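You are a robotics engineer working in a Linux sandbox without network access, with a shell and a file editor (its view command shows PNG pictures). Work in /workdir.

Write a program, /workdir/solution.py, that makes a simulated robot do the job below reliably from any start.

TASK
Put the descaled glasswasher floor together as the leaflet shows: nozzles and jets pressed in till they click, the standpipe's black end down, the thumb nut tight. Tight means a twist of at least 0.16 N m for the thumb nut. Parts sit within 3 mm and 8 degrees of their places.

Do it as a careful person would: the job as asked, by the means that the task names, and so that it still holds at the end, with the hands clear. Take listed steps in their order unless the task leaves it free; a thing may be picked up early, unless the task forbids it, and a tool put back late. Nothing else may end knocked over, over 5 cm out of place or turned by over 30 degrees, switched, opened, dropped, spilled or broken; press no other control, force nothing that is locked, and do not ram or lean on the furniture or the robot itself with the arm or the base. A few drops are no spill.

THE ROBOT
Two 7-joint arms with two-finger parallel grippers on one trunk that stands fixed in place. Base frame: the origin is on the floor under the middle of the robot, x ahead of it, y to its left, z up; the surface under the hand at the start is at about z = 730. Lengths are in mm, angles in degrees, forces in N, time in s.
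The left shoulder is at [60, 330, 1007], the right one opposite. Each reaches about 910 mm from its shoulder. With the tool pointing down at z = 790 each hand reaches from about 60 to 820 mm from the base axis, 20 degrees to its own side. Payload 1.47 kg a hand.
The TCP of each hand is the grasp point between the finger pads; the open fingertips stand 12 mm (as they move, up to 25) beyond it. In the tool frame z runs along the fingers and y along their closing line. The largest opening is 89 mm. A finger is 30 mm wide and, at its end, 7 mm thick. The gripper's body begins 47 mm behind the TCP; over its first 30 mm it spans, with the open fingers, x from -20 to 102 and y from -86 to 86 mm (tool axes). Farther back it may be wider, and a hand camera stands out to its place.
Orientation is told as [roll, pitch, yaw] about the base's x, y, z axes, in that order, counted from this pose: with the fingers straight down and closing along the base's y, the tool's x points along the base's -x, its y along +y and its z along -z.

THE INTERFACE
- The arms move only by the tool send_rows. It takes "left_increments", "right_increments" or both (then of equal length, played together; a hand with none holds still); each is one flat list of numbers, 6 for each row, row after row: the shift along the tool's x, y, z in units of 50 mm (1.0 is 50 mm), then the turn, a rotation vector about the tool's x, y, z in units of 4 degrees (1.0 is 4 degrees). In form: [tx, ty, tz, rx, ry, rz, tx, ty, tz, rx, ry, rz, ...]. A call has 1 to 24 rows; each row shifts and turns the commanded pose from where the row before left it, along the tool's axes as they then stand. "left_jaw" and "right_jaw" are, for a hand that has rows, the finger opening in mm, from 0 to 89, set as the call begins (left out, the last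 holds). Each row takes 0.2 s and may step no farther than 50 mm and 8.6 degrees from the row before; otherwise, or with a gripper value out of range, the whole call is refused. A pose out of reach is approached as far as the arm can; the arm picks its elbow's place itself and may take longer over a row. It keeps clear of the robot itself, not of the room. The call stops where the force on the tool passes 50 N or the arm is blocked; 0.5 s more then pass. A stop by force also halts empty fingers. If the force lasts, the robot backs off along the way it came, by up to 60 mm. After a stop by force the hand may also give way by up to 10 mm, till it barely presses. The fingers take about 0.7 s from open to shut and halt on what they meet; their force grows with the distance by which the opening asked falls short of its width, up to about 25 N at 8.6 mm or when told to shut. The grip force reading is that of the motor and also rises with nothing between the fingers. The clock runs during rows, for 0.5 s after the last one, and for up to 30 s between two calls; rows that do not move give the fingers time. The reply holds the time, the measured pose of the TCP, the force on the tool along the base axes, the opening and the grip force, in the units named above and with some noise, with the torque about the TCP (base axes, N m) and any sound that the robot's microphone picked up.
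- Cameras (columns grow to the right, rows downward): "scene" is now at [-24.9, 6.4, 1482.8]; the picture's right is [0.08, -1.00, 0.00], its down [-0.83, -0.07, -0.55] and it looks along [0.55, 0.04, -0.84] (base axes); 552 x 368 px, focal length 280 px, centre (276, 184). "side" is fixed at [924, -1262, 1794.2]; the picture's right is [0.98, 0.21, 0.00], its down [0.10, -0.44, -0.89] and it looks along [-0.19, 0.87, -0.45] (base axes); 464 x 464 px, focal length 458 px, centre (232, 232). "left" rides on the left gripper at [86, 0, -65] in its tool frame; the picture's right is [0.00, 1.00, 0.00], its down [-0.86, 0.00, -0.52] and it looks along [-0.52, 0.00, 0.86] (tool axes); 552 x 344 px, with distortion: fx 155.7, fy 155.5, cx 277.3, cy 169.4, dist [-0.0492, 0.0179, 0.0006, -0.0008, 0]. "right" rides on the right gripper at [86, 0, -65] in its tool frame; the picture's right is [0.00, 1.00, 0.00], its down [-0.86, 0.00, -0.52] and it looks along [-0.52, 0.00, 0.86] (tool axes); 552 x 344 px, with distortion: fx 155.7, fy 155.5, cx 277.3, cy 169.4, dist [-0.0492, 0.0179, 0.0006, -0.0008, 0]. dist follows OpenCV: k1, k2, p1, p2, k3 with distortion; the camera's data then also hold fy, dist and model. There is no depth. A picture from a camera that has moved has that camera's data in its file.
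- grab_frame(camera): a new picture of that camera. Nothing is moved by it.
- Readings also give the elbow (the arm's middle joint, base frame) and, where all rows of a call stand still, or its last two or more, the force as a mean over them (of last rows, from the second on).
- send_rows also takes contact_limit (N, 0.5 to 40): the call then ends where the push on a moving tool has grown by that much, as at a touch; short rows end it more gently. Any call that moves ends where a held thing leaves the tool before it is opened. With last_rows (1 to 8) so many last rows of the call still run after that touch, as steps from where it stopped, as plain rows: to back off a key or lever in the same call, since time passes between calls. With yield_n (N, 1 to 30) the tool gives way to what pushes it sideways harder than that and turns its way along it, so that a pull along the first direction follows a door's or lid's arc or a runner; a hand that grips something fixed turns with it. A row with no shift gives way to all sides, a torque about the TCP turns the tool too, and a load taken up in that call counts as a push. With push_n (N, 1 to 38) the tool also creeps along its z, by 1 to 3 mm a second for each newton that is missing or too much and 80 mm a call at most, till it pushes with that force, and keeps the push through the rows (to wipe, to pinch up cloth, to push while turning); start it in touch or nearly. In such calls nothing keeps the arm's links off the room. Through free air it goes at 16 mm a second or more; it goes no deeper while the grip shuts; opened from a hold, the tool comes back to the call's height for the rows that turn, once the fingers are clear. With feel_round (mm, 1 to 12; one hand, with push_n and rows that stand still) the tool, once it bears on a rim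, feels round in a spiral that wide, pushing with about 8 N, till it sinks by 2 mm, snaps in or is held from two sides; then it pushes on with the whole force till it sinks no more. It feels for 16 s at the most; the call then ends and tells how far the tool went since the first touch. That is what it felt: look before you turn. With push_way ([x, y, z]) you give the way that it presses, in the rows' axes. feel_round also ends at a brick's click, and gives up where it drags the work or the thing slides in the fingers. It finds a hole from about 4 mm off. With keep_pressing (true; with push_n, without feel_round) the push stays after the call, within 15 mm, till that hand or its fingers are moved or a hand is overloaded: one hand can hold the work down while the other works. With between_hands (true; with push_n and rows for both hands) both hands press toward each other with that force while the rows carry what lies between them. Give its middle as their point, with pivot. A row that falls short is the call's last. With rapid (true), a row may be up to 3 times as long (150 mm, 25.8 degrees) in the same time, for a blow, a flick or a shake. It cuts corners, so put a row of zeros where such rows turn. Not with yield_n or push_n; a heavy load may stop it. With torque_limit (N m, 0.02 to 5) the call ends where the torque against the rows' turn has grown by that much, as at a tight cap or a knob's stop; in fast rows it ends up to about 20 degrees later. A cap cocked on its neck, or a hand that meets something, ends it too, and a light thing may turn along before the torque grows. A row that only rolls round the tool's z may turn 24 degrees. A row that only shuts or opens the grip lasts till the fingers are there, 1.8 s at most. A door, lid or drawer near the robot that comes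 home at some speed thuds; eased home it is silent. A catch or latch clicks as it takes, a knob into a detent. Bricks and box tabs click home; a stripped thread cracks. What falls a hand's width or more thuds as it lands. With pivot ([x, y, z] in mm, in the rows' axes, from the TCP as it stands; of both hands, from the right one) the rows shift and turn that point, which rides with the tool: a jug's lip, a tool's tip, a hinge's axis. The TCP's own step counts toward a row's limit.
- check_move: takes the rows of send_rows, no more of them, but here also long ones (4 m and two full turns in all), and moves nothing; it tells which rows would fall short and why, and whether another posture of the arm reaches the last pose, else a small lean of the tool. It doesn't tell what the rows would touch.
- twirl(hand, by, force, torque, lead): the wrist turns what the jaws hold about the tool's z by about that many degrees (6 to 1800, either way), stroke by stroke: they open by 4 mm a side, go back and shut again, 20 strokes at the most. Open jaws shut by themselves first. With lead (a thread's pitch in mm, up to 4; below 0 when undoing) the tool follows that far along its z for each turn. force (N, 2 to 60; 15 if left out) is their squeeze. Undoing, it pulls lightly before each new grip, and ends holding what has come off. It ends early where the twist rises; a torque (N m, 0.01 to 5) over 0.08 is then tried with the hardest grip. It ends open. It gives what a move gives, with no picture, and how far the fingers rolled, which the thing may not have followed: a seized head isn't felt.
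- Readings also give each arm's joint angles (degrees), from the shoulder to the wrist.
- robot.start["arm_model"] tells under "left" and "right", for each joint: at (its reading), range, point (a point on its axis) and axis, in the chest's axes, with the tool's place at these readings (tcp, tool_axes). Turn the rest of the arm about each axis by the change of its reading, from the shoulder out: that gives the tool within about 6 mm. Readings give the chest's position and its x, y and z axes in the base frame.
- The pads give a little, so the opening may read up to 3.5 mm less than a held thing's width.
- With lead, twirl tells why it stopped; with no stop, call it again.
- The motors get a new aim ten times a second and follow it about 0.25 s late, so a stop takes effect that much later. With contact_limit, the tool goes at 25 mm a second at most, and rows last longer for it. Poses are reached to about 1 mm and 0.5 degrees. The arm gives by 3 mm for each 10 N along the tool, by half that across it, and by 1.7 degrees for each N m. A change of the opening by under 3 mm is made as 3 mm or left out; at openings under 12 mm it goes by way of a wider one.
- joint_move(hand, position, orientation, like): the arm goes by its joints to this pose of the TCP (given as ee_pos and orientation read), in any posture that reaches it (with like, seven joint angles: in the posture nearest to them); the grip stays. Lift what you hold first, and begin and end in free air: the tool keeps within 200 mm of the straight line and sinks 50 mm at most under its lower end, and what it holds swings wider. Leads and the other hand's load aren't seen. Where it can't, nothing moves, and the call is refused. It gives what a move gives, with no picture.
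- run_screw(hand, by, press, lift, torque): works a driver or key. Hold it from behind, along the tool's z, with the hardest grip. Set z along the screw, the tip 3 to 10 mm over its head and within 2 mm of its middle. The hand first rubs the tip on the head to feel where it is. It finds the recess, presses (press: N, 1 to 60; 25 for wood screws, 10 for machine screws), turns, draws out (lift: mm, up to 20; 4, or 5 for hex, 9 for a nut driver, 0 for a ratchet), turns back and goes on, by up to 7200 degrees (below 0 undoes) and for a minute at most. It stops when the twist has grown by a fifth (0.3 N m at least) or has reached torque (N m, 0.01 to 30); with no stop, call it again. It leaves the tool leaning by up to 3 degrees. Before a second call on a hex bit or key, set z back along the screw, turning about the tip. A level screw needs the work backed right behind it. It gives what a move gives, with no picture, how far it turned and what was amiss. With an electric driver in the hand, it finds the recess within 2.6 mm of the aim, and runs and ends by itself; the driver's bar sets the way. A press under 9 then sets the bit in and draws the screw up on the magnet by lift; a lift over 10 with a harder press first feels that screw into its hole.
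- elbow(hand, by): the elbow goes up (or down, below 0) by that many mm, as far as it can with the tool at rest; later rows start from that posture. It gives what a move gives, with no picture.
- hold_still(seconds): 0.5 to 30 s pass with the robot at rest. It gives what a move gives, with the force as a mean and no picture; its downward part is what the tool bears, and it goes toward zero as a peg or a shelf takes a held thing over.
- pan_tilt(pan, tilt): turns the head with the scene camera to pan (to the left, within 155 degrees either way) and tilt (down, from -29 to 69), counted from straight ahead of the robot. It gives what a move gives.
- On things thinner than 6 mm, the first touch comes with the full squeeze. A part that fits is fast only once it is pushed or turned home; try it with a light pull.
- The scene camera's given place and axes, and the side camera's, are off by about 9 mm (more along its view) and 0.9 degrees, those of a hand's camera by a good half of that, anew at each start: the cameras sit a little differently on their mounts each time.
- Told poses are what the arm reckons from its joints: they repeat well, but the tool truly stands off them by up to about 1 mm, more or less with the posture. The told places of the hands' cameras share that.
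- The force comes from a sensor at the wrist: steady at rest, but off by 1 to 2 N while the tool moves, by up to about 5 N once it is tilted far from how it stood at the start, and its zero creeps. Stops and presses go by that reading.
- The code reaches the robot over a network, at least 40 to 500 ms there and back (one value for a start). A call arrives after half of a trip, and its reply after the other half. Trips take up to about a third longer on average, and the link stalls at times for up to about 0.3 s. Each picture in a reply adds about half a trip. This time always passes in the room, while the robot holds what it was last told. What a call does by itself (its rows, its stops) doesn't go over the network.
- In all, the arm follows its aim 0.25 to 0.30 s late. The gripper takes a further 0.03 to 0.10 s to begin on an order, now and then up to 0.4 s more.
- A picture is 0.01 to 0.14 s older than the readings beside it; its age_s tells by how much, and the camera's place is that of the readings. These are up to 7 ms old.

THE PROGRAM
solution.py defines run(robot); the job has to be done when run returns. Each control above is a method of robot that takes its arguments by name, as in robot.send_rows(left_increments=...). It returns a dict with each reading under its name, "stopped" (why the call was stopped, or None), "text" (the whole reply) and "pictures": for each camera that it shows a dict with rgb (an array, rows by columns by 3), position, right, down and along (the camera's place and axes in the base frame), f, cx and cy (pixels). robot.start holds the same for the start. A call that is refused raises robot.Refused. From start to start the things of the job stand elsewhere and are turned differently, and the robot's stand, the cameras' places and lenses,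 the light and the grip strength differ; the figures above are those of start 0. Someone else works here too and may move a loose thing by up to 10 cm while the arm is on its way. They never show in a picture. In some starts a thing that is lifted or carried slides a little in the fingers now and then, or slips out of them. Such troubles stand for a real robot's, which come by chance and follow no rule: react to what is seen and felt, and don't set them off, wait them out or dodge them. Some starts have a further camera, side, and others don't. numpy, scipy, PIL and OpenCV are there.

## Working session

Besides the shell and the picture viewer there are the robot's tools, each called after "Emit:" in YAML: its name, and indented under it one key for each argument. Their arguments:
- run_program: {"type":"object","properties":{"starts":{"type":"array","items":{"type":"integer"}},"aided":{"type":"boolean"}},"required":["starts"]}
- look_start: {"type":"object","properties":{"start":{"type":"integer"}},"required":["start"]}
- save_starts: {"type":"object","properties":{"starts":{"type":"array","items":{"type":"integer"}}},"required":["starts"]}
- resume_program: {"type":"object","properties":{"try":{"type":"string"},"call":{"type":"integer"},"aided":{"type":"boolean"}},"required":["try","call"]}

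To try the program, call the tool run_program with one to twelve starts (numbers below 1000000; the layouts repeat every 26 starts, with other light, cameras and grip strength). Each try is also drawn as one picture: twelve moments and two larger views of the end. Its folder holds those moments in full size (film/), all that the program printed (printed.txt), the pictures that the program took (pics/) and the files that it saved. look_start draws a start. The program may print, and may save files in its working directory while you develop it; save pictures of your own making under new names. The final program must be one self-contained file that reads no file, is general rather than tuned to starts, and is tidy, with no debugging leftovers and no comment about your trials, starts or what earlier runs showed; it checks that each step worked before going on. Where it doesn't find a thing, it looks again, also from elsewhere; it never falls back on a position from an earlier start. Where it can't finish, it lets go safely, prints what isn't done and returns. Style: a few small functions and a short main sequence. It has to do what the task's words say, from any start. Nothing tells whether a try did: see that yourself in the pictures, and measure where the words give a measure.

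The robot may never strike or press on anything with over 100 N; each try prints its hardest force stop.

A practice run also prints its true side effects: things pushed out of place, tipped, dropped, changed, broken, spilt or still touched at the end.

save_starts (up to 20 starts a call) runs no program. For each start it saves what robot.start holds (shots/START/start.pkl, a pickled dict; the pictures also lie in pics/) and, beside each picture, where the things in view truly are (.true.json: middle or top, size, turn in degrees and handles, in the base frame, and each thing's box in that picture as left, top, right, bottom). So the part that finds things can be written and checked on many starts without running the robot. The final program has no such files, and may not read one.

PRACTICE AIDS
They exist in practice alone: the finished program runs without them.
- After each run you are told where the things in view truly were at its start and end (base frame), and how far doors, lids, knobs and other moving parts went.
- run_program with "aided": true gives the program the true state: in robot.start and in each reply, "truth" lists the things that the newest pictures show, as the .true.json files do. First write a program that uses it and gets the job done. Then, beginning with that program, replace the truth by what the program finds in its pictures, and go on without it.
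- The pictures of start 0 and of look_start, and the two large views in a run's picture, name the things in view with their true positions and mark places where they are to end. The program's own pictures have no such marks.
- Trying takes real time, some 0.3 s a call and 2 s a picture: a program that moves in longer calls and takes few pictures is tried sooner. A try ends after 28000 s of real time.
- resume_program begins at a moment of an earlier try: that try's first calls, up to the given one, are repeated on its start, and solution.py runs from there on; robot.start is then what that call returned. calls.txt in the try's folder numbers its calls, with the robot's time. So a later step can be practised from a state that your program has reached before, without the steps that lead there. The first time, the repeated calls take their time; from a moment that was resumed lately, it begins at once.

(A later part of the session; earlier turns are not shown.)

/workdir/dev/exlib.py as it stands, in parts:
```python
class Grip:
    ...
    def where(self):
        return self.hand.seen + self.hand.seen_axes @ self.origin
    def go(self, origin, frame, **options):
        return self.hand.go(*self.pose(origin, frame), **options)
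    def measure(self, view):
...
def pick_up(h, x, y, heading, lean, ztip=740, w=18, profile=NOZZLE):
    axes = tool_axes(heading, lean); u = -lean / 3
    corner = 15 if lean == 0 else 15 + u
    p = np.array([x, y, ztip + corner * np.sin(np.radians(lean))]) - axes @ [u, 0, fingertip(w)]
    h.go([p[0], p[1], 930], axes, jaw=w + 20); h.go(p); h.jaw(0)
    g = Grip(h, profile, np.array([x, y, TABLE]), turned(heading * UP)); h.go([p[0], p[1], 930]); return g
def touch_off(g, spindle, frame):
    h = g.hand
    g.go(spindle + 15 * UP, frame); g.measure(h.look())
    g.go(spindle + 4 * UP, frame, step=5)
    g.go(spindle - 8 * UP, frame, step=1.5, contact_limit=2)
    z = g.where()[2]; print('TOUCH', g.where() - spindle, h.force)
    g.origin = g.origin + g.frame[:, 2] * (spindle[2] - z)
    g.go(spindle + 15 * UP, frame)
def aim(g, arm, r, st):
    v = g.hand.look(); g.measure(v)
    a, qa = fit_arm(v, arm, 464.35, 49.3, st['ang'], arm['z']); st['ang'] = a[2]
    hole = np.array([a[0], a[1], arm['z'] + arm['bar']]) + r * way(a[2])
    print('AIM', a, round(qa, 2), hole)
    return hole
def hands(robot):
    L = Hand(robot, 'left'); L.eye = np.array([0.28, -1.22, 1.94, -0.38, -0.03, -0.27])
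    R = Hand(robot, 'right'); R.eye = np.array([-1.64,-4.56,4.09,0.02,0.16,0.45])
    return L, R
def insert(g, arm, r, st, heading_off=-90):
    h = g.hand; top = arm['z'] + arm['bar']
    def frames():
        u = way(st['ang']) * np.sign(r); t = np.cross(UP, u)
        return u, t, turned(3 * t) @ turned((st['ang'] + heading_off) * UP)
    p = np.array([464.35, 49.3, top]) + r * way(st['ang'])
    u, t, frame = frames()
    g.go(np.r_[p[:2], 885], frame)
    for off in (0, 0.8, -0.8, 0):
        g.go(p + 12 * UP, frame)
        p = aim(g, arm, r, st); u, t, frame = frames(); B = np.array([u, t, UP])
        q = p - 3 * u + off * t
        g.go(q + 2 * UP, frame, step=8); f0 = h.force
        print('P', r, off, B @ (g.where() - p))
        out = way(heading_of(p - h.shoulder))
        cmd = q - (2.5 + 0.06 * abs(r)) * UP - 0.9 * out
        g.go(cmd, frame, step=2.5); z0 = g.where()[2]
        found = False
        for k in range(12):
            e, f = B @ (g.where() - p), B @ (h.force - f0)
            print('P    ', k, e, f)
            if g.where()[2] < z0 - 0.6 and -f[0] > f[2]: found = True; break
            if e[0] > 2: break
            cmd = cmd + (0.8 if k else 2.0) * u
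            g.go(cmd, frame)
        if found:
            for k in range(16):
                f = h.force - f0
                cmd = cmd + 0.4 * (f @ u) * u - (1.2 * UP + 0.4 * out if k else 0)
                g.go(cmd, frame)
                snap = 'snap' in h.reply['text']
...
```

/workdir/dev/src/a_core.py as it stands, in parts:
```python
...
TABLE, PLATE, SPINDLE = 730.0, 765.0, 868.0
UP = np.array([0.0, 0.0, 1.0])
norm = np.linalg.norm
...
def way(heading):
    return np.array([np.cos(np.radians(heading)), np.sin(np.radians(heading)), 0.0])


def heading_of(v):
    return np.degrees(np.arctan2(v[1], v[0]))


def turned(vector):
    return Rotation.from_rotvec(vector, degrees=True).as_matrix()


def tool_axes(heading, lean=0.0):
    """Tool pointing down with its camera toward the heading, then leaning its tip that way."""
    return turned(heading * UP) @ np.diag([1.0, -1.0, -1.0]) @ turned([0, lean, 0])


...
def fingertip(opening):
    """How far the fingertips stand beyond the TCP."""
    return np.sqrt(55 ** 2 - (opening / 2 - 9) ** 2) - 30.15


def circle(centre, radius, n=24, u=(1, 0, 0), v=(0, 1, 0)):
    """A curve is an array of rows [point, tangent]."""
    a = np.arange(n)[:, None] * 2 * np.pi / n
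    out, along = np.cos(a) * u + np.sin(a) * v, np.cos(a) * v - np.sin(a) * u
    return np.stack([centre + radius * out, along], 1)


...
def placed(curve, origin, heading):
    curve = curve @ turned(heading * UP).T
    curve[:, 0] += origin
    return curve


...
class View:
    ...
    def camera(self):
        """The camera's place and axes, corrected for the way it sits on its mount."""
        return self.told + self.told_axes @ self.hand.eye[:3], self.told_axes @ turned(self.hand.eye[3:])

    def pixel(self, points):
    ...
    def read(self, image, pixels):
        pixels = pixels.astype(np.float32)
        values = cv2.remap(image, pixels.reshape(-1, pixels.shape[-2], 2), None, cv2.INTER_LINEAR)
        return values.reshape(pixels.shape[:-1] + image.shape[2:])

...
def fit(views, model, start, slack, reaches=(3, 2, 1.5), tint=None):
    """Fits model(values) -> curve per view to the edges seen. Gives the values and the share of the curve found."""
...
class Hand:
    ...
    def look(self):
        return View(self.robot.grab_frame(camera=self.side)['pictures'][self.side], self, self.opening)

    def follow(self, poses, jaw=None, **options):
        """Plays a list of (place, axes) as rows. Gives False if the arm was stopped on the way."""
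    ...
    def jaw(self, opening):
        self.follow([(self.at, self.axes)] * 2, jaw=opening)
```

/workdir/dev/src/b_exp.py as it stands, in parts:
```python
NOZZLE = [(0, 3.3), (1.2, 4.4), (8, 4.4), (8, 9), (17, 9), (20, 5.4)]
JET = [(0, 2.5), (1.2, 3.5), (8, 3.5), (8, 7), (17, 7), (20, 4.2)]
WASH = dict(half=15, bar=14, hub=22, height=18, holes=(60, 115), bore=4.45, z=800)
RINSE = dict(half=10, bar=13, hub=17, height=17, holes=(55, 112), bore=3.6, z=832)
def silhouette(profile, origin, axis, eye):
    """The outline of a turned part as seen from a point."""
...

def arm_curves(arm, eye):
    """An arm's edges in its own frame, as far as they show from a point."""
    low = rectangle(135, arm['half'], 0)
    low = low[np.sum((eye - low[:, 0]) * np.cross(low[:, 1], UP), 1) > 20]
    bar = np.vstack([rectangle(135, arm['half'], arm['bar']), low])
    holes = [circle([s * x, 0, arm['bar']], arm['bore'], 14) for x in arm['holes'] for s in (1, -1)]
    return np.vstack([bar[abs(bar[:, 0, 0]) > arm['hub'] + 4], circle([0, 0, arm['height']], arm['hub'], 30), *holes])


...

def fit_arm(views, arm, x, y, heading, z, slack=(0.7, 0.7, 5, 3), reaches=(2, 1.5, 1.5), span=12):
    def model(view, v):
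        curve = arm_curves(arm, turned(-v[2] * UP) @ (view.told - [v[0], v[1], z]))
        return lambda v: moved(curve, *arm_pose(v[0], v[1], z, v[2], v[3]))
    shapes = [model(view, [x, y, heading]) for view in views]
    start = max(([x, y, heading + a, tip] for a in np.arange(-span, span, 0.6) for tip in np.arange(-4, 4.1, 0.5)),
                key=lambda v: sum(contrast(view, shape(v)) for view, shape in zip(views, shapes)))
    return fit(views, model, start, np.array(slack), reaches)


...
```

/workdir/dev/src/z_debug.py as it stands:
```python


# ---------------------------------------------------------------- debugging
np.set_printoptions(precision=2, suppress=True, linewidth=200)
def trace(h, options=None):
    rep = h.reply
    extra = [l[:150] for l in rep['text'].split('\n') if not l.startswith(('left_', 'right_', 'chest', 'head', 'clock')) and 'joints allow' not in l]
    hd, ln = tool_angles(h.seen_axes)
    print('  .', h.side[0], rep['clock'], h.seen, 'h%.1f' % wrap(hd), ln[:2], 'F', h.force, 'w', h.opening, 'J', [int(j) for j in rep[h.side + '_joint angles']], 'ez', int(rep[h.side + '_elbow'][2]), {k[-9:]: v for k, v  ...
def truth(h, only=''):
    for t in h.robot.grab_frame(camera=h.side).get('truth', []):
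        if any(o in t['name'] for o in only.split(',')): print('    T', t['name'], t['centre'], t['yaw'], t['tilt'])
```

View /tmp/a.png

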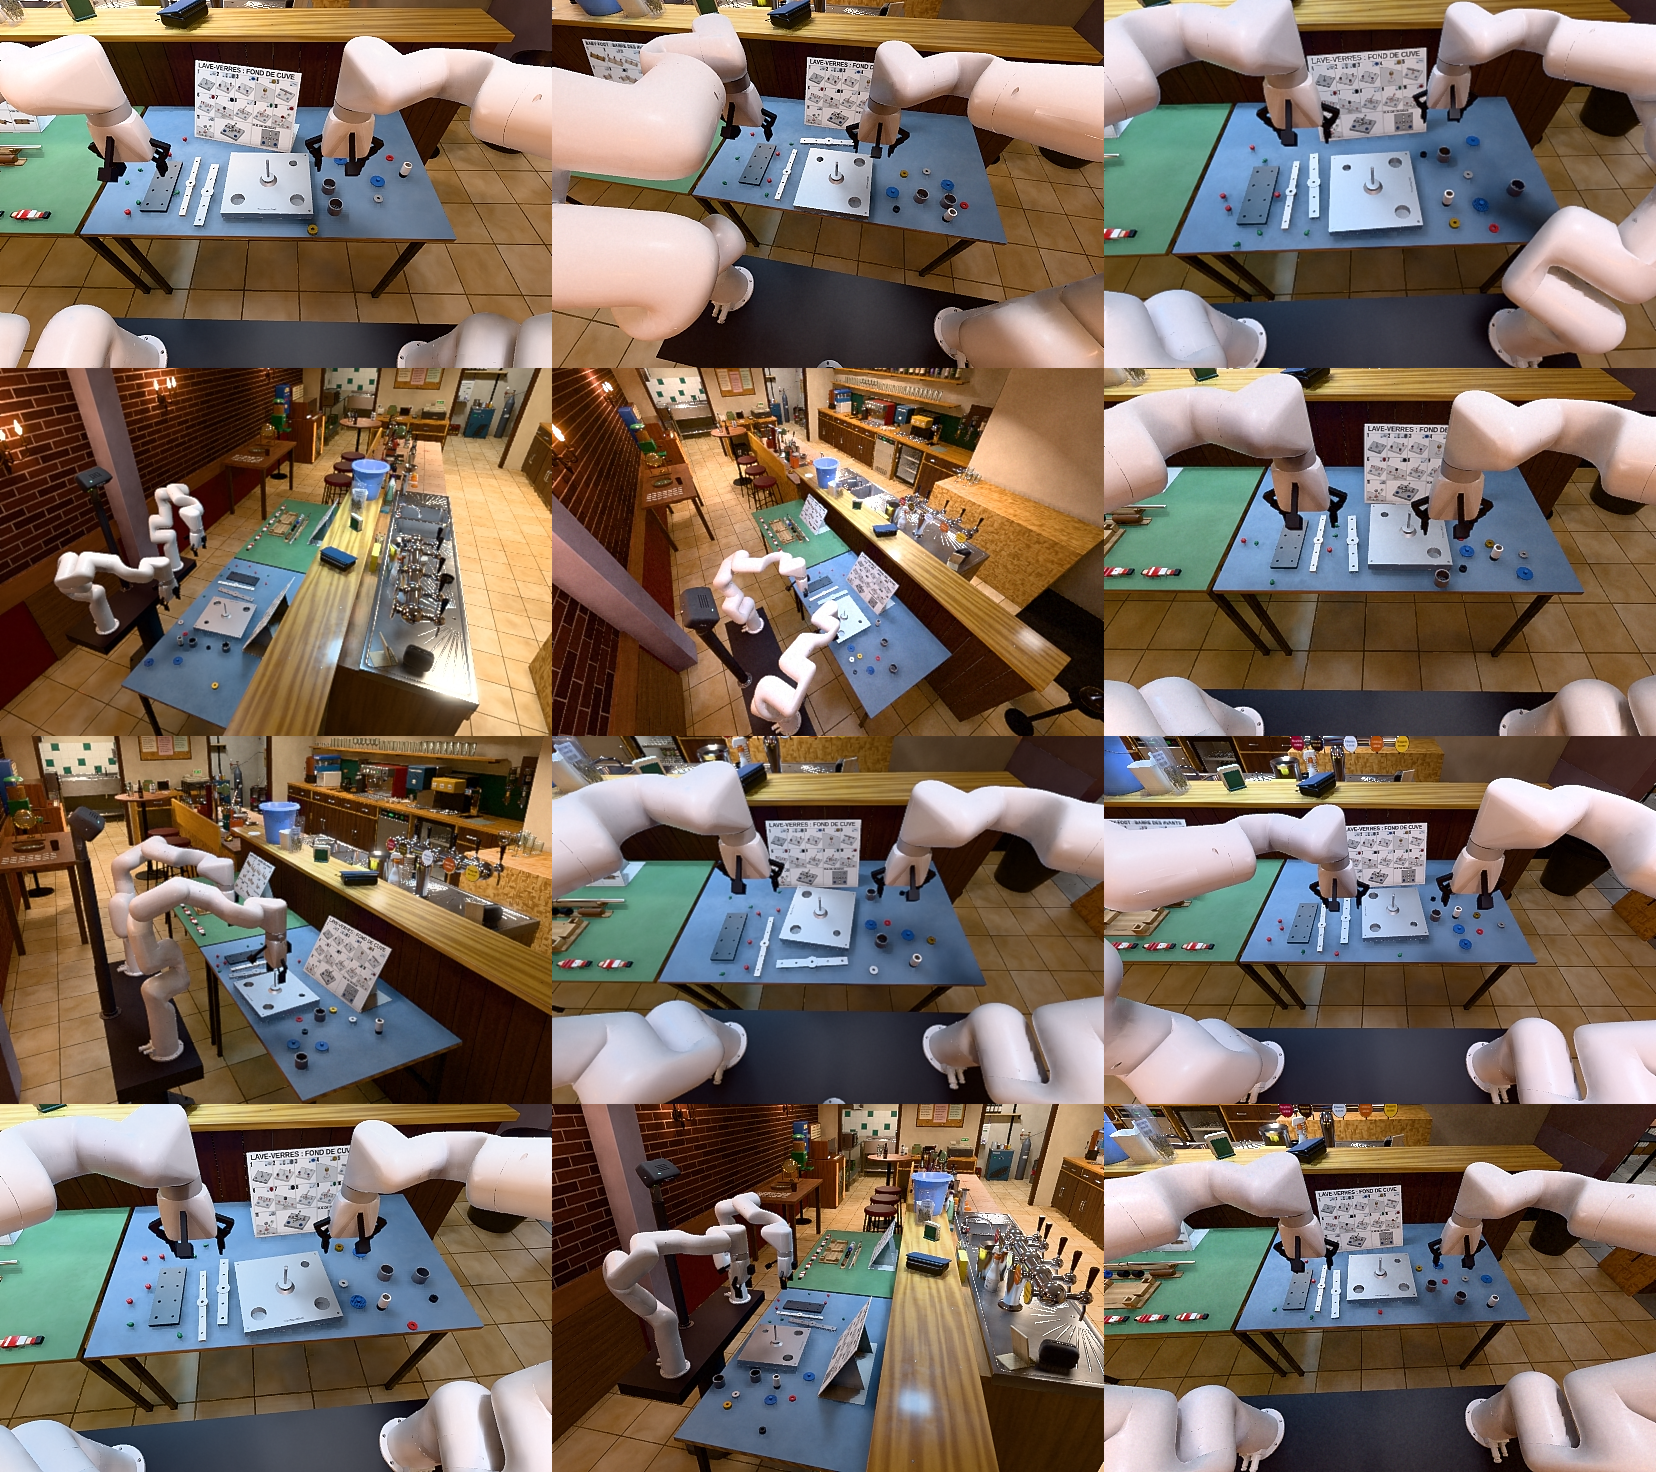

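```bash
cd /workdir/dev; python - <<'E'
s=open('src/b_exp.py').read()
s=s.replace("def arm_curves(arm, eye):","def arm_curves(arm, eye, focus=None):")
s=s.replace("""    return np.vstack([bar[abs(bar[:, 0, 0]) > arm['hub'] + 4], circle([0, 0, arm['height']], arm['hub'], 30), *holes])""",
"""    curve = np.vstack([bar[abs(bar[:, 0, 0]) > arm['hub'] + 4], circle([0, 0, arm['height']], arm['hub'], 30), *holes])
    return curve if focus is None else np.vstack([curve] + 5 * [curve[abs(curve[:, 0, 0] - focus) < 26]])""")
s=s.replace("reaches=(2, 1.5, 1.5), span=12):","reaches=(2, 1.5, 1.5), span=12, focus=None):").replace("(view.told - [v[0], v[1], z]))\n        return lambda v: moved","(view.told - [v[0], v[1], z]), focus)\n        return lambda v: moved")
s+='''

def shadow(view, profile, origin, axis, corner, size):
    """The share of each pixel of a patch that a turned part covers."""
    u = np.cross(axis, [0.6, 0.48, 0.64])
    u /= norm(u)
    rings = view.pixel(np.array([circle(origin + h * axis, r, 16, u, np.cross(axis, u))[:, 0] for h, r in profile]))
    rings = np.round((rings - corner + 0.5) * 4 - 0.5).astype(np.int32)
    image = np.zeros((4 * size, 4 * size), np.float32)
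    for a, b in zip(rings, rings[1:]):
        cv2.fillConvexPoly(image, cv2.convexHull(np.vstack([a, b])), 1)
    return cv2.resize(image, (size, size), interpolation=cv2.INTER_AREA)


def rest(profile, x, y, pose, heading=0):
    """Origin and axis of a part that rests on the table: 0 upright, 90 lying, 180 upside down."""
    length, radius = np.max(profile, 0)
    axis = np.sin(np.radians(pose)) * way(heading) + np.cos(np.radians(pose)) * UP
    return np.array([x, y, TABLE + (radius if pose == 90 else length / 2)]) - length / 2 * axis, axis


def colour_map(rgb, red):
    r, g, b = rgb.transpose(2, 0, 1)
    x = (r - g) / (r + g + 10) - 0.1 if red else (g - np.maximum(r, 0.8 * b)) / (g + 10)
    return np.clip(x / 0.25, 0, 1)


def fit_loose(views, profile, x, y):
    patches = []
    for view in views:
        corner = np.round(view.pixel(np.array([x, y, TABLE + 9]))).astype(int) - 32
        grid = corner + np.mgrid[:64, :64].T
        patches.append((view, corner, view.read(colour_map(view.rgb, profile is NOZZLE), grid), view.read(view.free, grid)))
    def miss(v, pose):
        return np.concatenate([((cv2.GaussianBlur(shadow(view, profile, *rest(profile, v[0], v[1], pose, v[2]), corner, 64), (0, 0), 1) - seen) * free).ravel()
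                               for view, corner, seen, free in patches])
    results = []
    for pose, heading in [(0, 0), (180, 0)] + [(90, a) for a in range(0, 360, 45)]:
        v = np.array([x, y, heading], float)
        for _ in range(6):
            slopes = np.column_stack([(miss(v + d, pose) - miss(v - d, pose)) / 2 for d in np.diag([1, 1, 8.0])])
            v -= np.linalg.solve(slopes.T @ slopes + 0.1 * np.eye(3), slopes.T @ miss(v, pose)) * [1, 1, 8]
        results.append((np.sum(miss(v, pose) ** 2), pose, v))
    results.sort(key=lambda r: r[0])
    print('LOOSE', [(round(float(a)), b, c.round(1).tolist()) for a, b, c in results[:6]])
    _, pose, v = results[0]
    def model(view, v):
        origin, axis = rest(profile, v[0], v[1], pose, v[2])
        curve = silhouette(profile, origin, axis, view.camera()[0]) - [origin + 10 * axis, [0, 0, 0]]
        z = origin[2] + 10 * axis[2]
        return lambda w: placed(curve * [[1 + w[3] / 10], [1]], [w[0], w[1], z], w[2] - v[2])
    v, q = fit(views, model, np.r_[v, 0], np.array([2, 2, 10, 0.5]), (2, 1.5))
    print('LOOSE fit', pose, v, q)
    return pose, v[:3]
'''
open('src/b_exp.py','w').write(s)
s=open('exlib.py').read()
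s=s.replace("fit_arm(v, arm, 464.35, 49.3, st['ang'], arm['z']); st['ang'] = a[2]\n    hole = np.array([a[0], a[1], arm['z'] + arm['bar']]) + r * way(a[2])",
"fit_arm([v], arm, 464.35, 49.3, st['ang'], arm['z'], focus=r); st['ang'] = a[2]\n    hole = np.array([a[0], a[1], arm['z'] + arm['bar']]) + r * way(a[2])")
s=s.replace("        g.go(p + 12 * UP, frame)\n        p = aim","        g.go(p + 16 * UP - 15 * frame[:, 0], frame)\n        p = aim")
s=s.replace("q = p - 3 * u","q = p - 3.5 * u").replace("if e[0] > 2: break","if e[0] > 3.5: break").replace("range(12)","range(15)")
s+='''
def look_at(h, x, y, heading, lean, distance):
    axes = tool_axes(heading, lean)
    ray = axes @ [-0.35, 0, 0.937]
    at = np.array([x, y, TABLE + 10]) - distance * ray - axes @ h.mount
    h.go(at, axes); return h.look()
def pick_odd(h, profile, x, y):
    hd = heading_of(np.array([x, y, 0]) - h.shoulder)
    h.go([x, y, 900], tool_axes(hd), jaw=60)
    views = [look_at(h, x, y, hd, 20, 190), look_at(h, x, y, hd - 70, 0, 170)]
    pose, (x, y, heading) = fit_loose(views, profile, x, y)
    origin, axis = rest(profile, x, y, pose, heading)
    w = 2 * profile[1][1]
    if pose == 90:
        axes = tool_axes(heading + 180); frame = np.column_stack([UP, np.cross(axis, UP), axis])
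        tip = origin + (6.5 - 15) * axis; tip[2] = TABLE + 1.5
    else:
        axes = tool_axes(hd); frame = axes
        tip = origin + 6.5 * axis
    p = tip + fingertip(w) * UP
    h.go(p + 40 * UP, axes, jaw=w + 16); h.go(p, step=8, contact_limit=8); h.jaw(0)
    print('ODD', h.seen - p, h.opening)
    g = Grip(h, profile, origin, frame); h.go([p[0], p[1], 900]); return g, pose
def hand_over(g, pose, B, centre=np.array([400, -20, 960.])):
    A = g.hand; half = pose / 2
    n = turned([half, 0, 0]) @ UP
    frame_b = np.column_stack([[1, 0, 0], np.cross(n, [1, 0, 0]), n])
    frame_a = frame_b @ turned([0, 0, -90 if pose == 90 else 90])
    if pose == 180: centre = centre + 60 * UP
    g.go(centre + [0, 150, 0], frame_a); g.go(centre, frame_a)
    v = A.look()
    w = 2 * g.profile[3][1]
    axes = frame_b @ tool_axes(0)
    p = g.where() + (9.5 + fingertip(w)) * n
    B.go(p + 120 * n, axes, jaw=w + 24); B.go(p + 25 * n)
    gb = Grip(B, g.profile, g.where(), frame_b); gb.measure(B.look())
    origin = gb.where(); print('SEEN BY B', origin - g.where())
    p = origin + (9.5 + fingertip(w)) * n
    B.go(p, step=6, contact_limit=5); B.jaw(0); print('B', B.seen - p, B.opening, B.force)
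    gb = Grip(B, g.profile, origin, frame_b)
    A.follow([(A.at, A.axes)] * 2, jaw=30); A.go(A.at - 60 * A.axes[:, 2]); B.look()
    A.go([400, 250, 960], tool_axes(0))
    return gb
E_ = 0
'''
open('exlib.py','w').write(s)
E
cat > ex15.py <<'E'
def run(robot):
    L, R = hands(robot)
    st = dict(ang=90); spindle = np.array([464.35, 49.3, 868])
    for xy, hd, lean, r in (((439.4, 532.3), 0, 0, 115), ((596.5, 523.5), 20, 30, -115), ((309.5, 502.5), 30, 0, 60)):
        g = pick_up(L, *xy, hd, lean)
        g.go([400, 200, 890], np.eye(3)); g.go(spindle + 22 * UP, np.eye(3))
        touch_off(g, spindle, np.eye(3))
        if not insert(g, WASH, r, st): return
    truth(L, 'wash')
    L.go([400, 300, 950], tool_axes(0))
    g, pose = pick_odd(L, NOZZLE, 619, 470)
    g = hand_over(g, pose, R)
    g.go([400, -50, 900], np.eye(3)); g.go(spindle + 22 * UP, np.eye(3))
    touch_off(g, spindle, np.eye(3))
    insert(g, WASH, -60, st)
    truth(R, 'wash')
E
cat src/a_core.py src/b_exp.py src/z_debug.py exlib.py ex15.py > ../solution.py
cat > show.sh <<'E'
#!/bin/bash
d=$(ls -d /workdir/runs/* | tail -1); [ -n "$1" ] && d=$(ls -d /workdir/runs/$1*)
echo $d; grep -vE "^  \. " $d/printed.txt | cut -c1-${2:-200}
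E
chmod +x show.sh
```

```text
(no output)
```

Emit:
resume_program:
  try: "007_start0"
  call: 92
  aided: true

```text
start 0: the program ran to its end; ended at 434 s after 186 calls; force stops 0; side effects: none; picture: runs/019_start0/film.png
truly, at the start (base frame, mm): glasswasher floor middle [465.0, 50.0, 799.0], turned -90.0 degrees; filter cup middle [341.0, -155.0, 750.0], turned -20.0 degrees; strainer lid middle [313.0, -319.0, 741.0], turned 163.0 degrees; filter cup middle [644.0, -157.0, 750.0], turned -60.0 degrees; strainer lid middle [592.0, -375.0, 741.0], turned 153.0 degrees; standpipe middle [507.0, -170.0, 759.0], turned 11.0 degrees; bearing bush middle [663.0, -34.0, 737.0], turned 78.0 degrees; wash arm middle [472.0, 266.0, 739.0], turned -3.0 degrees; spacer middle [399.0, -237.0, 737.0], turned 19.0 degrees; rinse arm middle [482.0, 343.0, 738.0], turned 1.0 degrees; thrust washer middle [622.0, -298.0, 734.0], turned -62.0 degrees; wash nozzle middle [440.0, 533.0, 740.0], turned 162.0 degrees; wash nozzle middle [619.0, 470.0, 740.0], turned 173.0 degrees; wash nozzle middle [310.0, 503.0, 740.0], turned -26.0 degrees; wash nozzle middle [597.0, 524.0, 740.0], turned -41.0 degrees; rinse jet middle [314.0, 362.0, 737.0], turned -102.0 degrees
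truly, at the end (base frame, mm): glasswasher floor middle [465.0, 50.0, 799.0], turned -90.0 degrees; filter cup middle [379.0, 150.0, 757.0], turned -19.0 degrees; strainer lid middle [379.0, 150.0, 781.0], turned 163.0 degrees; filter cup middle [380.0, -51.0, 757.0], turned -60.0 degrees; strainer lid middle [379.0, -51.0, 781.0], turned 155.0 degrees; standpipe middle [550.0, -40.0, 766.0], turned 12.0 degrees; wash arm middle [465.0, 49.0, 809.0], turned -85.0 degrees; spacer middle [399.0, -237.0, 737.0], turned 19.0 degrees; rinse arm middle [482.0, 343.0, 738.0], turned 1.0 degrees; thrust washer middle [622.0, -298.0, 734.0], turned -62.0 degrees; wash nozzle middle [454.0, 164.0, 816.0], turned 167.0 degrees; wash nozzle middle [471.0, -11.0, 816.0], turned -63.0 degrees; wash nozzle middle [460.0, 109.0, 816.0], turned -51.0 degrees; wash nozzle middle [476.0, -65.0, 816.0], turned -55.0 degrees; rinse jet middle [314.0, 362.0, 737.0], turned -102.0 degrees; rinse jet middle [653.0, 241.0, 737.0], turned 62.0 degrees
-12.3 843. ] h5.2 [ 2.92 -0.04] F [0.4 1.9 4.6] w 18.0 J [55, 18, -19, 117, 11, 44, 23] ez 1270  
P  press 1 [ 0.57 -0.49 -4.96] [-1.59  0.14  4.4 ] False
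  . r 420.4 [470.1 -12.2 842.5] h5.2 [ 2.92 -0.14] F [0.  1.2 6.2] w 18.0 J [55, 18, -19, 117, 11, 44, 23] ez 1270  
P  press 2 [ 0.47 -0.42 -5.46] [-0.93 -0.32  6.  ] False
  . r 421.4 [470.4 -12.  842.2] h5.1 [ 2.82 -0.05] F [-0.2 -0.5  7.2] w 18.0 J [55, 18, -19, 117, 11, 44, 23] ez 1270  
P  press 3 [ 0.36 -0.16 -5.76] [ 0.74 -0.67  7.  ] False
  . r 422.4 [470.6 -12.3 842. ] h5.1 [ 3.21 -0.01] F [0.9 0.5 8.1] w 18.0 J [55, 18, -19, 117, 12, 44, 23] ez 1270  
P  press 4 [ 0.44  0.01 -5.95] [-0.16  0.52  7.9 ] False
  . r 423.4 [470.6 -12.2 841.8] h5.2 [ 3.21 -0.01] F [0.3 0.2 9.3] w 18.0 J [55, 18, -19, 117, 12, 44, 23] ez 1270  
P  press 5 [ 0.34  0.02 -6.15] [ 0.09 -0.11  9.1 ] False
  . r 424.4 [470.5 -12.1 841. ] h5.1 [ 3.23 -0.21] F [1.2 0.3 9.4] w 18.0 J [55, 18, -19, 117, 12, 43, 23] ez 1270  
P  press 6 [ 0.23  0.05 -6.95] [0.07 0.8  9.2 ] False
  . r 425.5 [470.3 -12.2 840.5] h5.2 [ 3.33 -0.2 ] F [ 0.4  1.1 11.5] w 18.0 J [55, 18, -19, 117, 12, 43, 23] ez 1270  
P  press 7 [ 0.26 -0.16 -7.45] [-0.8   0.07 11.3 ] False
  . r 426.5 [470.3 -12.4 840.3] h5.2 [ 3.43 -0.19] F [ 0.6  1.  12.2] w 18.0 J [55, 18, -19, 117, 12, 43, 23] ez 1270  
P  press 8 [ 0.4  -0.18 -7.65] [-0.68  0.26 12.  ] False
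  . r 427.5 [470.4 -12.3 839.8] h5.1 [ 3.33 -0.2 ] F [-0.1 -0.6 12.9] w 18.0 J [55, 18, -19, 117, 12, 43, 23] ez 1269  
P  press 9 [ 0.36 -0.07 -8.15] [ 0.85 -0.58 12.7 ] False
  . r 428.5 [469.8 -12.1 836.5] h5.2 [ 3.44 -0.29] F [2.  1.8 9.4] w 18.0 J [55, 18, -19, 118, 12, 42, 23] ez 1269  ['heard: snap']
P  press 10 [  0.05  -0.59 -11.45] [-1.35  1.73  9.2 ] True
  . r 430.1 [470.4 -12.  839.4] h5.2 [2.78 0.35] F [0.2 0.6 0.1] w 18.0 J [55, 18, -19, 116, 12, 44, 23] ez 1269  
P  up [ 0.36 -0.4  -8.56] [-0.32 -0.17 -0.1 ]
  . r 431.5 [470.6 -11.9 839.7] h5.2 [2.89 0.26] F [0.6 0.1 0.1] w 27.6 J [55, 18, -19, 116, 12, 44, 23] ez 1269 {'right_jaw': 28.0} 
  . r 433.0 [470.2 -12.5 939.8] h5.2 [2.89 0.26] F [ 0.9 -0.2 -0.6] w 27.6 J [55, 10, -19, 110, 6, 59, 27] ez 1287  
    T glasswasher floor [465.0, 50.0, 799.0] -90.0 0
    T wash arm [465.0, 49.0, 809.0] -85.0 0
    T thrust washer [622.0, -298.0, 734.0] -62.0 0
    T wash nozzle [454.0, 164.0, 816.0] 167.0 2
    T wash nozzle [471.0, -11.0, 816.0] -63.0 3
    T wash nozzle [460.0, 109.0, 816.0] -51.0 1
    T wash nozzle [476.0, -65.0, 816.0] -55.0 2
```

```bash
cd /workdir; dev/show.sh | grep -v "P  press [0-9] .*False"
```

```text
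/workdir/runs/019_start0
HELD [-0.35 -0.5  -0.01] 0.83 [-1.41  0.71 34.6 ]
TOUCH [ 0.5  -0.44  0.1 ] [0.5 0.4 0.3]
HELD [ 0.89 -0.35 -0.22] 0.62 [-0.51  1.06 34.7 ]
AIM [464.94  50.05  90.63   0.3 ] 0.83 [463.67 165.04 814.  ]
P 115 0 [-3.02 -0.36  2.  ]
P     0 [-3.12 -0.48 -7.1 ] [ 0.6  -0.31  4.5 ]
P     1 [-3.14 -0.47 -7.19] [-2.3  -0.27  4.7 ]
P     2 [-2.7  -0.47 -7.28] [-3.1  -0.07  4.8 ]
P     3 [-2.2  -0.38 -7.28] [-3.3  -0.16  4.7 ]
P     4 [-1.03  0.1  -7.49] [-2.8   0.03  5.1 ]
P     5 [ 0.46 -0.25 -7.39] [-2.8   0.13  3.9 ]
P     6 [ 0.77  0.04 -7.49] [-2.7  -0.17  3.8 ]
P     7 [ 2.16 -0.07 -7.69] [-2.7   0.33  3.8 ]
P     8 [ 2.57  0.32 -7.69] [-2.8   0.03  3.8 ]
P     9 [ 3.07  0.02 -7.69] [-3.    0.33  4.  ]
P     10 [ 4.77  0.7  -7.59] [-3.    0.43  4.3 ]
HELD [-0.25  0.49  0.13] 0.71 [-0.77  0.57 34.7 ]
AIM [464.52  49.49  93.16   0.19] 0.82 [458.19 164.31 814.  ]
P 115 0.8 [-3.43  0.83  1.78]
P     0 [-3.29  0.8  -7.32] [1.01 0.14 5.8 ]
P     1 [-3.3   0.9  -7.31] [-2.01 -0.09  5.4 ]
P     2 [-2.84  1.21 -7.21] [-3.    0.17  5.7 ]
P     3 [-2.29  1.05 -7.31] [-3.21 -0.02  5.2 ]
P     4 [-0.61  0.75 -8.41] [-2.93 -0.54  3.1 ]
P     5 [-0.59  1.11 -8.51] [-3.02 -0.23  3.  ]
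P  press 10 [ -1.05   2.79 -16.21] [-1.76 -1.1   9.7 ] True
P  up [-0.48  3.48 -8.82] [0.03 0.5  0.  ]
HELD [-0.23 -0.71 -0.42] 0.82 [-16.22   0.57  35.09]
TOUCH [-0.25 -0.46 -0.2 ] [1.1 0.7 0. ]
HELD [ 0.01 -0.02 -0.26] 0.82 [-16.11   0.59  34.93]
AIM [464.19  50.08  95.02   0.9 ] 0.5 [474.26 -64.47 814.  ]
P -115 0 [-2.82  0.09  1.82]
P     0 [-4.47  0.36 -6.97] [-1.07  0.4   5.2 ]
P     1 [-4.11  1.16 -6.97] [-3.02 -0.14  5.  ]
P     2 [-3.3   1.35 -7.06] [-2.9   0.15  4.8 ]
P     3 [-2.55  1.29 -7.06] [-2.99  0.26  5.  ]
P     4 [-1.86  1.22 -6.86] [-3.09  0.27  4.8 ]
P     5 [-1.48  0.99 -7.16] [-3.06  0.57  4.9 ]
P     6 [-0.91  0.54 -7.26] [-2.89  0.25  5.  ]
P     7 [ 1.44 -0.39 -8.48] [-1.97  0.37  3.3 ]
P     8 [ 1.46  0.1  -8.57] [-3.51  0.01  3.7 ]
P     9 [ 1.47  0.2  -8.87] [-3.59  0.22  4.1 ]
P     10 [ 1.44  1.19 -8.86] [-5.55 -0.32  4.8 ]
P  press 10 [  0.71  -1.01 -12.65] [-0.65  0.56 13.4 ] False
P  press 11 [  0.9   -1.13 -13.65] [0.94 1.52 9.3 ] False
P  press 12 [  0.84  -1.89 -16.16] [ 0.46  0.66 12.4 ] True
P  up [ 0.44 -1.39 -8.09] [ 2.23  0.21 -0.4 ]
HELD [-0.98  0.02  0.06] 0.89 [-1.05  0.63 34.8 ]
TOUCH [-0.38  0.15  0.1 ] [0.6 0.5 0.2]
HELD [ 0.38  0.01 -0.28] 0.9 [-0.67  0.62 34.89]
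AIM [464.31  50.8   94.71   0.13] 0.71 [459.39 110.59 814.  ]
P 60 0 [-3.1   0.57  1.38]
P     0 [-3.5   0.44 -2.92] [1.53 1.48 6.6 ]
P     1 [-3.5   0.27 -2.91] [-1.69  0.14  5.1 ]
P     2 [-1.8   0.63 -4.41] [-1.73 -0.26  3.1 ]
P     3 [-1.71  0.59 -4.71] [-2.48  0.4   3.4 ]
P     4 [-1.74  0.48 -4.7 ] [-3.36  0.68  3.2 ]
P  press 9 [ -2.38   0.19 -11.51] [-1.78 -0.96  9.  ] True
P  up [-1.83  0.63 -9.32] [-0.24  0.72  0.1 ]
    T glasswasher floor [465.0, 50.0, 799.0] -90.0 0
    T wash arm [465.0, 50.0, 809.0] -86.0 0
    T thrust washer [622.0, -298.0, 734.0] -62.0 0
    T wash nozzle [456.0, 165.0, 816.0] 166.0 2
    T wash nozzle [619.0, 470.0, 740.0] 173.0 180
    T wash nozzle [460.0, 110.0, 816.0] -52.0 1
    T wash nozzle [474.0, -65.0, 816.0] -56.0 2
LOOSE [(18, 180, [618.7, 469.9, 0.0]), (38, 0, [619.4, 469.1, 0.0]), (49, 90, [617.5, 471.1, 318.4]), (51, 90, [616.9, 469.8, -5.0]), (53, 90, [618.9, 471.7, 270.4]), (54, 90, [620.2, 468.4, 133.8])]
LOOSE fit 180 [619.   469.76  -0.44  -0.35] 0.9818181818181818
ODD [0.6  0.44 0.74] 8.7
HELD [-0.66 -0.46  0.12] 0.85 [-0.47  0.38 59.2 ]
SEEN BY B [-0.66 -0.   -0.46]
B [ 0.27 -0.25  0.08] 18.0 [ 1.3 -0.4  0.2]
HELD [-1.42 -0.14  0.24] 0.91 [-1.82  0.15 34.59]
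TOUCH [-0.74  0.6  -0.6 ] [0.5 0.1 0.7]
HELD [ 0.98  0.07 -0.04] 0.91 [-0.83  0.09 34.  ]
AIM [464.47  49.65  95.04   1.  ] 0.72 [469.74 -10.12 814.  ]
P -60 0 [-3.66  0.08  1.84]
P     0 [-2.74  0.01 -2.96] [ 0.65 -0.56  4.9 ]
P     1 [-2.65  0.05 -3.06] [-1.93 -0.23  4.3 ]
P     2 [-2.35 -0.39 -3.16] [-2.7   0.14  4.2 ]
P     3 [-2.2  -0.5  -3.16] [-2.63 -0.17  4.3 ]
P     4 [-1.09 -0.39 -3.16] [-1.88  0.37  2.1 ]
P     5 [ 0.31 -0.07 -4.16] [-2.22 -0.11  3.5 ]
P     6 [ 0.32 -0.48 -4.26] [-2.79  0.25  3.1 ]
P     7 [ 0.42 -0.49 -4.36] [-3.93 -0.16  2.8 ]
P  press 10 [  0.05  -0.59 -11.45] [-1.35  1.73  9.2 ] True
P  up [ 0.36 -0.4  -8.56] [-0.32 -0.17 -0.1 ]
    T glasswasher floor [465.0, 50.0, 799.0] -90.0 0
    T wash arm [465.0, 49.0, 809.0] -85.0 0
    T thrust washer [622.0, -298.0, 734.0] -62.0 0
    T wash nozzle [454.0, 164.0, 816.0] 167.0 2
    T wash nozzle [471.0, -11.0, 816.0] -63.0 3
    T wash nozzle [460.0, 109.0, 816.0] -51.0 1
    T wash nozzle [476.0, -65.0, 816.0] -55.0 2
```

```bash
cd /workdir/dev; tail -2 ../runs/019_start0/calls.txt | cut -c1-100; grep -E "^  \. " ../runs/019_start0/printed.txt | awk '$3>372 && $3<412' | cut -c1-150; cat >> exlib.py <<'E'
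def ring(r, h, bore=5.5): return [(0, bore), (0, r), (h, r), (h, bore)]
def put_on(g, z, frame, release=True):
    h = g.hand; s = np.array([464.35, 49.3, 868])
    g.go(s + 20 * UP, frame); g.measure(h.look())
    g.go(s + 3 * UP, frame, step=8)
    g.go(np.r_[s[:2], z], frame, step=3, contact_limit=6)
    print('PUT', g.where() - [s[0], s[1], z], h.force, h.reply['stopped'])
    if release: h.jaw(h.opening + 12); h.go(np.r_[h.at[:2], 940])
E
cat > ex16.py <<'E'
def run(robot):
    L, R = hands(robot)
    st = dict(ang=0); spindle = np.array([464.35, 49.3, 868])
    g = pick_up(R, 398.4, -237.6, 0, 0, 733, 26, ring(13, 14))
    put_on(g, 818, np.eye(3)); R.go([350, -350, 950], tool_axes(0))
    x, y = 481.4, 342.4
    L.go([x - 40, y, 900], tool_axes(0), jaw=45)
    a, q = fit_arm([L.look()], RINSE, x, y, 1, TABLE, slack=(5, 5, 5, 0.01)); print(a, q)
    p = np.array([a[0], a[1], 733 + fingertip(20)]) - 42 * way(a[2])
    L.go(p, tool_axes(a[2])); L.jaw(0)
    g = Grip(L, [(0, 5.5), (0, 17), (17, 17), (17, 5.5)], np.array([a[0], a[1], TABLE]), turned(a[2] * UP))
    L.go([p[0], p[1], 920])
    put_on(g, 832, np.eye(3)); truth(L, 'spacer,arm')
    L.go([400, 300, 950], tool_axes(0))
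    for xy, r in (((653, 241), -112), ((318, 456), 55)):
        g, pose = pick_odd(L, JET, *xy)
        g = hand_over(g, pose, R)
        f = turned(90 * UP)
        g.go([400, -50, 900], f); g.go(spindle + 22 * UP, f)
        touch_off(g, spindle, f)
        if not insert(g, RINSE, r, st, 90): return
        truth(R, 'jet,arm'); R.go([350, -350, 950], tool_axes(0))
E
cat src/a_core.py src/b_exp.py src/z_debug.py exlib.py ex16.py > ../solution.py
```

```text
277 433.0 s send_rows
278 433.3 s grab_frame
  . l 372.1 [ 399.9  148.8 1020.7] h-89.5 [-89.86  -0.16] F [ 1.5  0.5 -1.7] w 8.7 J [-26, -4, 13, 146, 80, 98, -142] ez 1303  
  . l 373.7 [ 400.4   -0.7 1020.4] h-89.3 [-89.78  -0.16] F [ 1.6  0.6 -1.8] w 8.7 J [-11, -4, 27, 145, 103, 81, -141] ez 1303  
  . r 378.8 [ 400.5 -174.  1018.9] h-0.2 [90.1  -0.16] F [ 0.9 -0.4  0.1] w 41.7 J [72, -49, -82, 149, 49, 59, -35] ez 1202 {'right_jaw': 42.0} 
  . r 380.2 [ 400.   -78.8 1019.6] h0.1 [90. -0.] F [ 1.3 -0.3  0.2] w 41.7 J [89, -50, -78, 150, 65, 44, -43] ez 1201  
  . r 382.5 [ 399.6  -54.  1019.5] h0.0 [90.   -0.16] F [ 1.4 -0.5  0.3] w 41.7 J [94, -51, -78, 149, 69, 39, -46] ez 1198 {'act_limit': 5} 
  . r 384.1 [ 399.8  -54.2 1019.3] h-0.1 [89.9  -0.31] F [ 1.3 -0.4  0.2] w 18.0 J [94, -51, -78, 149, 69, 39, -46] ez 1199 {'right_jaw': 0.0} 
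  . l 385.5 [ 400.7   -1.3 1020.3] h-89.4 [-89.79   0.  ] F [ 1.7  0.5 -1.9] w 30.0 J [-11, -4, 27, 145, 103, 81, -142] ez 1302 {'left_jaw': 30.0} 
  . l 386.7 [ 401.1   58.9 1020.4] h-89.3 [-89.82  -0.31] F [ 1.8  0.6 -1.8] w 30.0 J [-16, -6, 21, 147, 94, 88, -141] ez 1304  
  . l 391.8 [400.4 250.7 959.6] h-0.0 [0.2 0.2] F [ 0.6  0.2 -0.1] w 30.0 J [-45, -37, 49, 138, 29, 70, -12] ez 1261  
  . r 395.2 [400.  -50.2 934.7] h0.2 [ 0.1 -0.2] F [0.4 0.4 0. ] w 18.0 J [60, -3, -20, 126, -1, 56, 40] ez 1303  
  . r 397.4 [463.8  49.2 925.2] h0.1 [ 0.1 -0.2] F [ 0.3  0.2 -0.3] w 18.0 J [62, 19, -21, 101, 7, 61, 37] ez 1268  
  . r 399.2 [463.6  50.3 917.6] h0.1 [ 0.1 -0.2] F [0.  0.7 0.2] w 18.0 J [62, 19, -21, 101, 8, 60, 37] ez 1267  
  . r 401.1 [465.1  50.3 906.3] h0.2 [ 0.1 -0.2] F [0.4 0.5 0.3] w 18.0 J [61, 20, -21, 102, 8, 58, 37] ez 1264  
  . r 402.9 [465.3  50.  902. ] h0.1 [ 0.1 -0.2] F [0.5 0.1 0.7] w 18.0 J [61, 20, -20, 102, 8, 58, 37] ez 1263 {'act_limit': 2} ["stopped in row 5 (r
  . r 404.0 [466.3  49.7 916.8] h0.1 [-0.4 -0.3] F [ 0.   0.  -0.1] w 18.0 J [61, 20, -21, 100, 7, 60, 37] ez 1265  
  . r 405.3 [470.5 -11.9 919.2] h4.8 [ 2.82 -0.06] F [0.1 0.3 0.2] w 18.0 J [57, 11, -21, 112, 7, 55, 27] ez 1283  
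  . r 406.5 [456.  -13.4 863.7] h4.7 [ 2.82 -0.07] F [0.3 0.3 0.3] w 18.0 J [57, 13, -20, 119, 9, 46, 26] ez 1279  
  . r 408.6 [470.4  -7.9 849.8] h5.2 [2.7  0.15] F [0.4 0.3 0.2] w 18.0 J [55, 18, -19, 115, 11, 46, 24] ez 1270  
  . r 410.2 [470.3  -8.9 845. ] h5.2 [ 2.82 -0.04] F [-0.1 -0.4  5.1] w 18.0 J [55, 18, -19, 116, 11, 45, 24] ez 1270  
  . r 411.2 [470.3  -9.1 844.9] h5.3 [ 3.02 -0.12] F [0.  2.2 4.5] w 18.0 J [55, 18, -19, 116, 11, 44, 23] ez 1269  
```

Emit:
resume_program:
  try: "019_start0"
  call: 277
  aided: true

```text
start 0: the program ran to its end; ended at 644 s after 155 calls; force stops 12, the hardest at 72 N; side effects: gw jet1 is still touched; picture: runs/020_start0/film.png
truly, at the start (base frame, mm): glasswasher floor middle [465.0, 50.0, 799.0], turned -90.0 degrees; filter cup middle [341.0, -155.0, 750.0], turned -20.0 degrees; strainer lid middle [313.0, -319.0, 741.0], turned 163.0 degrees; filter cup middle [644.0, -157.0, 750.0], turned -60.0 degrees; strainer lid middle [592.0, -375.0, 741.0], turned 153.0 degrees; standpipe middle [507.0, -170.0, 759.0], turned 11.0 degrees; bearing bush middle [663.0, -34.0, 737.0], turned 78.0 degrees; wash arm middle [472.0, 266.0, 739.0], turned -3.0 degrees; spacer middle [399.0, -237.0, 737.0], turned 19.0 degrees; rinse arm middle [482.0, 343.0, 738.0], turned 1.0 degrees; thrust washer middle [622.0, -298.0, 734.0], turned -62.0 degrees; wash nozzle middle [440.0, 533.0, 740.0], turned 162.0 degrees; wash nozzle middle [619.0, 470.0, 740.0], turned 173.0 degrees; wash nozzle middle [310.0, 503.0, 740.0], turned -26.0 degrees; wash nozzle middle [597.0, 524.0, 740.0], turned -41.0 degrees; rinse jet middle [314.0, 362.0, 737.0], turned -102.0 degrees
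truly, at the end (base frame, mm): glasswasher floor middle [428.0, 43.0, 799.0], turned -78.0 degrees; filter cup middle [322.0, 122.0, 757.0], turned -9.0 degrees; strainer lid middle [322.0, 123.0, 781.0], turned 176.0 degrees; filter cup middle [366.0, -73.0, 757.0], turned -45.0 degrees; strainer lid middle [367.0, -72.0, 781.0], turned 169.0 degrees; standpipe middle [530.0, -26.0, 766.0], turned 24.0 degrees; wash arm middle [427.0, 43.0, 809.0], turned -55.0 degrees; spacer middle [428.0, 43.0, 825.0], turned -43.0 degrees; rinse arm middle [427.0, 43.0, 840.0], turned -122.0 degrees; thrust washer middle [622.0, -298.0, 734.0], turned -62.0 degrees; wash nozzle middle [362.0, 138.0, 816.0], turned -164.0 degrees; wash nozzle middle [393.0, 92.0, 816.0], turned -21.0 degrees; rinse jet middle [343.0, -11.0, 916.0], turned 32.0 degrees; thumb nut middle [361.0, -411.0, 738.0], turned -83.0 degrees; leaflet middle [822.0, 30.0, 863.0], turned -90.0 degrees
at 72 N']
P  press 7 [  4.86  -0.11 -13.83] [ 0.64 -0.75  8.4 ] False
  . r 635.1 [343.7  -9.2 940.6] h115.7 [ 1.74 -3.16] F [-0.4  1.3  8.6] w 14.7 J [80, -9, -30, 131, -7, 54, -60] ez 1303  ['hardest press of base, trunk or arm so far: 77 N', 'stops so far: 16, the hardest at 72 N']
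P  press 8 [  5.05  -0.05 -13.68] [-0.42 -1.13  8.2 ] False
  . r 636.1 [343.4  -9.3 940.1] h115.7 [ 1.78 -3.25] F [-0.2  1.6 10.2] w 14.7 J [80, -10, -30, 131, -8, 53, -60] ez 1303  ['hardest press of base, trunk or arm so far: 77 N', 'stops so far: 16, the hardest at 72 N']
P  press 9 [  5.18  -0.09 -14.15] [-0.73 -1.31  9.8 ] False
  . r 637.1 [343.5  -9.1 940. ] h115.7 [ 1.78 -3.25] F [-0.5  1.4 10.9] w 14.7 J [80, -9, -30, 131, -8, 53, -60] ez 1303  ['hardest press of base, trunk or arm so far: 77 N', 'stops so far: 16, the hardest at 72 N']
P  press 10 [  5.    -0.22 -14.25] [-0.37 -1.26 10.5 ] False
  . r 638.1 [343.7  -8.8 939.3] h115.6 [ 1.82 -3.34] F [-1.2  0.8 12.4] w 14.7 J [80, -9, -30, 131, -8, 53, -60] ez 1303  ['hardest press of base, trunk or arm so far: 77 N', 'stops so far: 16, the hardest at 72 N']
P  press 11 [  4.5   -0.39 -14.93] [ 0.52 -1.02 12.  ] False
  . r 639.1 [343.7  -8.9 938.9] h115.7 [ 1.87 -3.43] F [-1.6  1.6 14.2] w 14.7 J [80, -9, -30, 131, -8, 53, -60] ez 1303  ['hardest press of base, trunk or arm so far: 77 N', 'stops so far: 16, the hardest at 72 N']
P  press 12 [  4.35  -0.32 -15.3 ] [ 0.54 -1.91 13.8 ] False
  . r 640.2 [343.4  -9.  938.7] h115.6 [ 2.   -3.48] F [-0.5  1.7 15.4] w 14.7 J [80, -10, -30, 132, -8, 53, -60] ez 1302  ['hardest press of base, trunk or arm so far: 77 N', 'stops so far: 16, the hardest at 72 N']
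P  press 13 [  4.48  -0.53 -15.47] [-0.5  -1.53 15.  ] False
  . r 641.2 [343.5  -8.9 938.3] h115.6 [ 2.04 -3.57] F [-0.8  1.3 17. ] w 14.7 J [80, -10, -30, 132, -8, 52, -60] ez 1302  ['hardest press of base, trunk or arm so far: 77 N', 'stops so far: 16, the hardest at 72 N']
P  press 14 [  4.15  -0.57 -15.84] [-0.06 -1.3  16.6 ] False
  . r 642.2 [343.4  -8.9 937.9] h115.7 [ 2.09 -3.65] F [-1.7  2.2 18.3] w 14.7 J [80, -10, -30, 132, -8, 52, -60] ez 1302  ['hardest press of base, trunk or arm so far: 77 N', 'stops so far: 16, the hardest at 72 N']
P  press 15 [  4.06  -0.65 -16.21] [ 0.37 -2.5  17.9 ] False
  . r 644.0 [340.3 -12.5 942.3] h115.7 [ 1.3 -2.7] F [0.1 0.2 0.2] w 14.7 J [80, -10, -30, 131, -7, 55, -60] ez 1302  ['hardest press of base, trunk or arm so far: 77 N', 'stops so far: 16, the hardest at 72 N']
```

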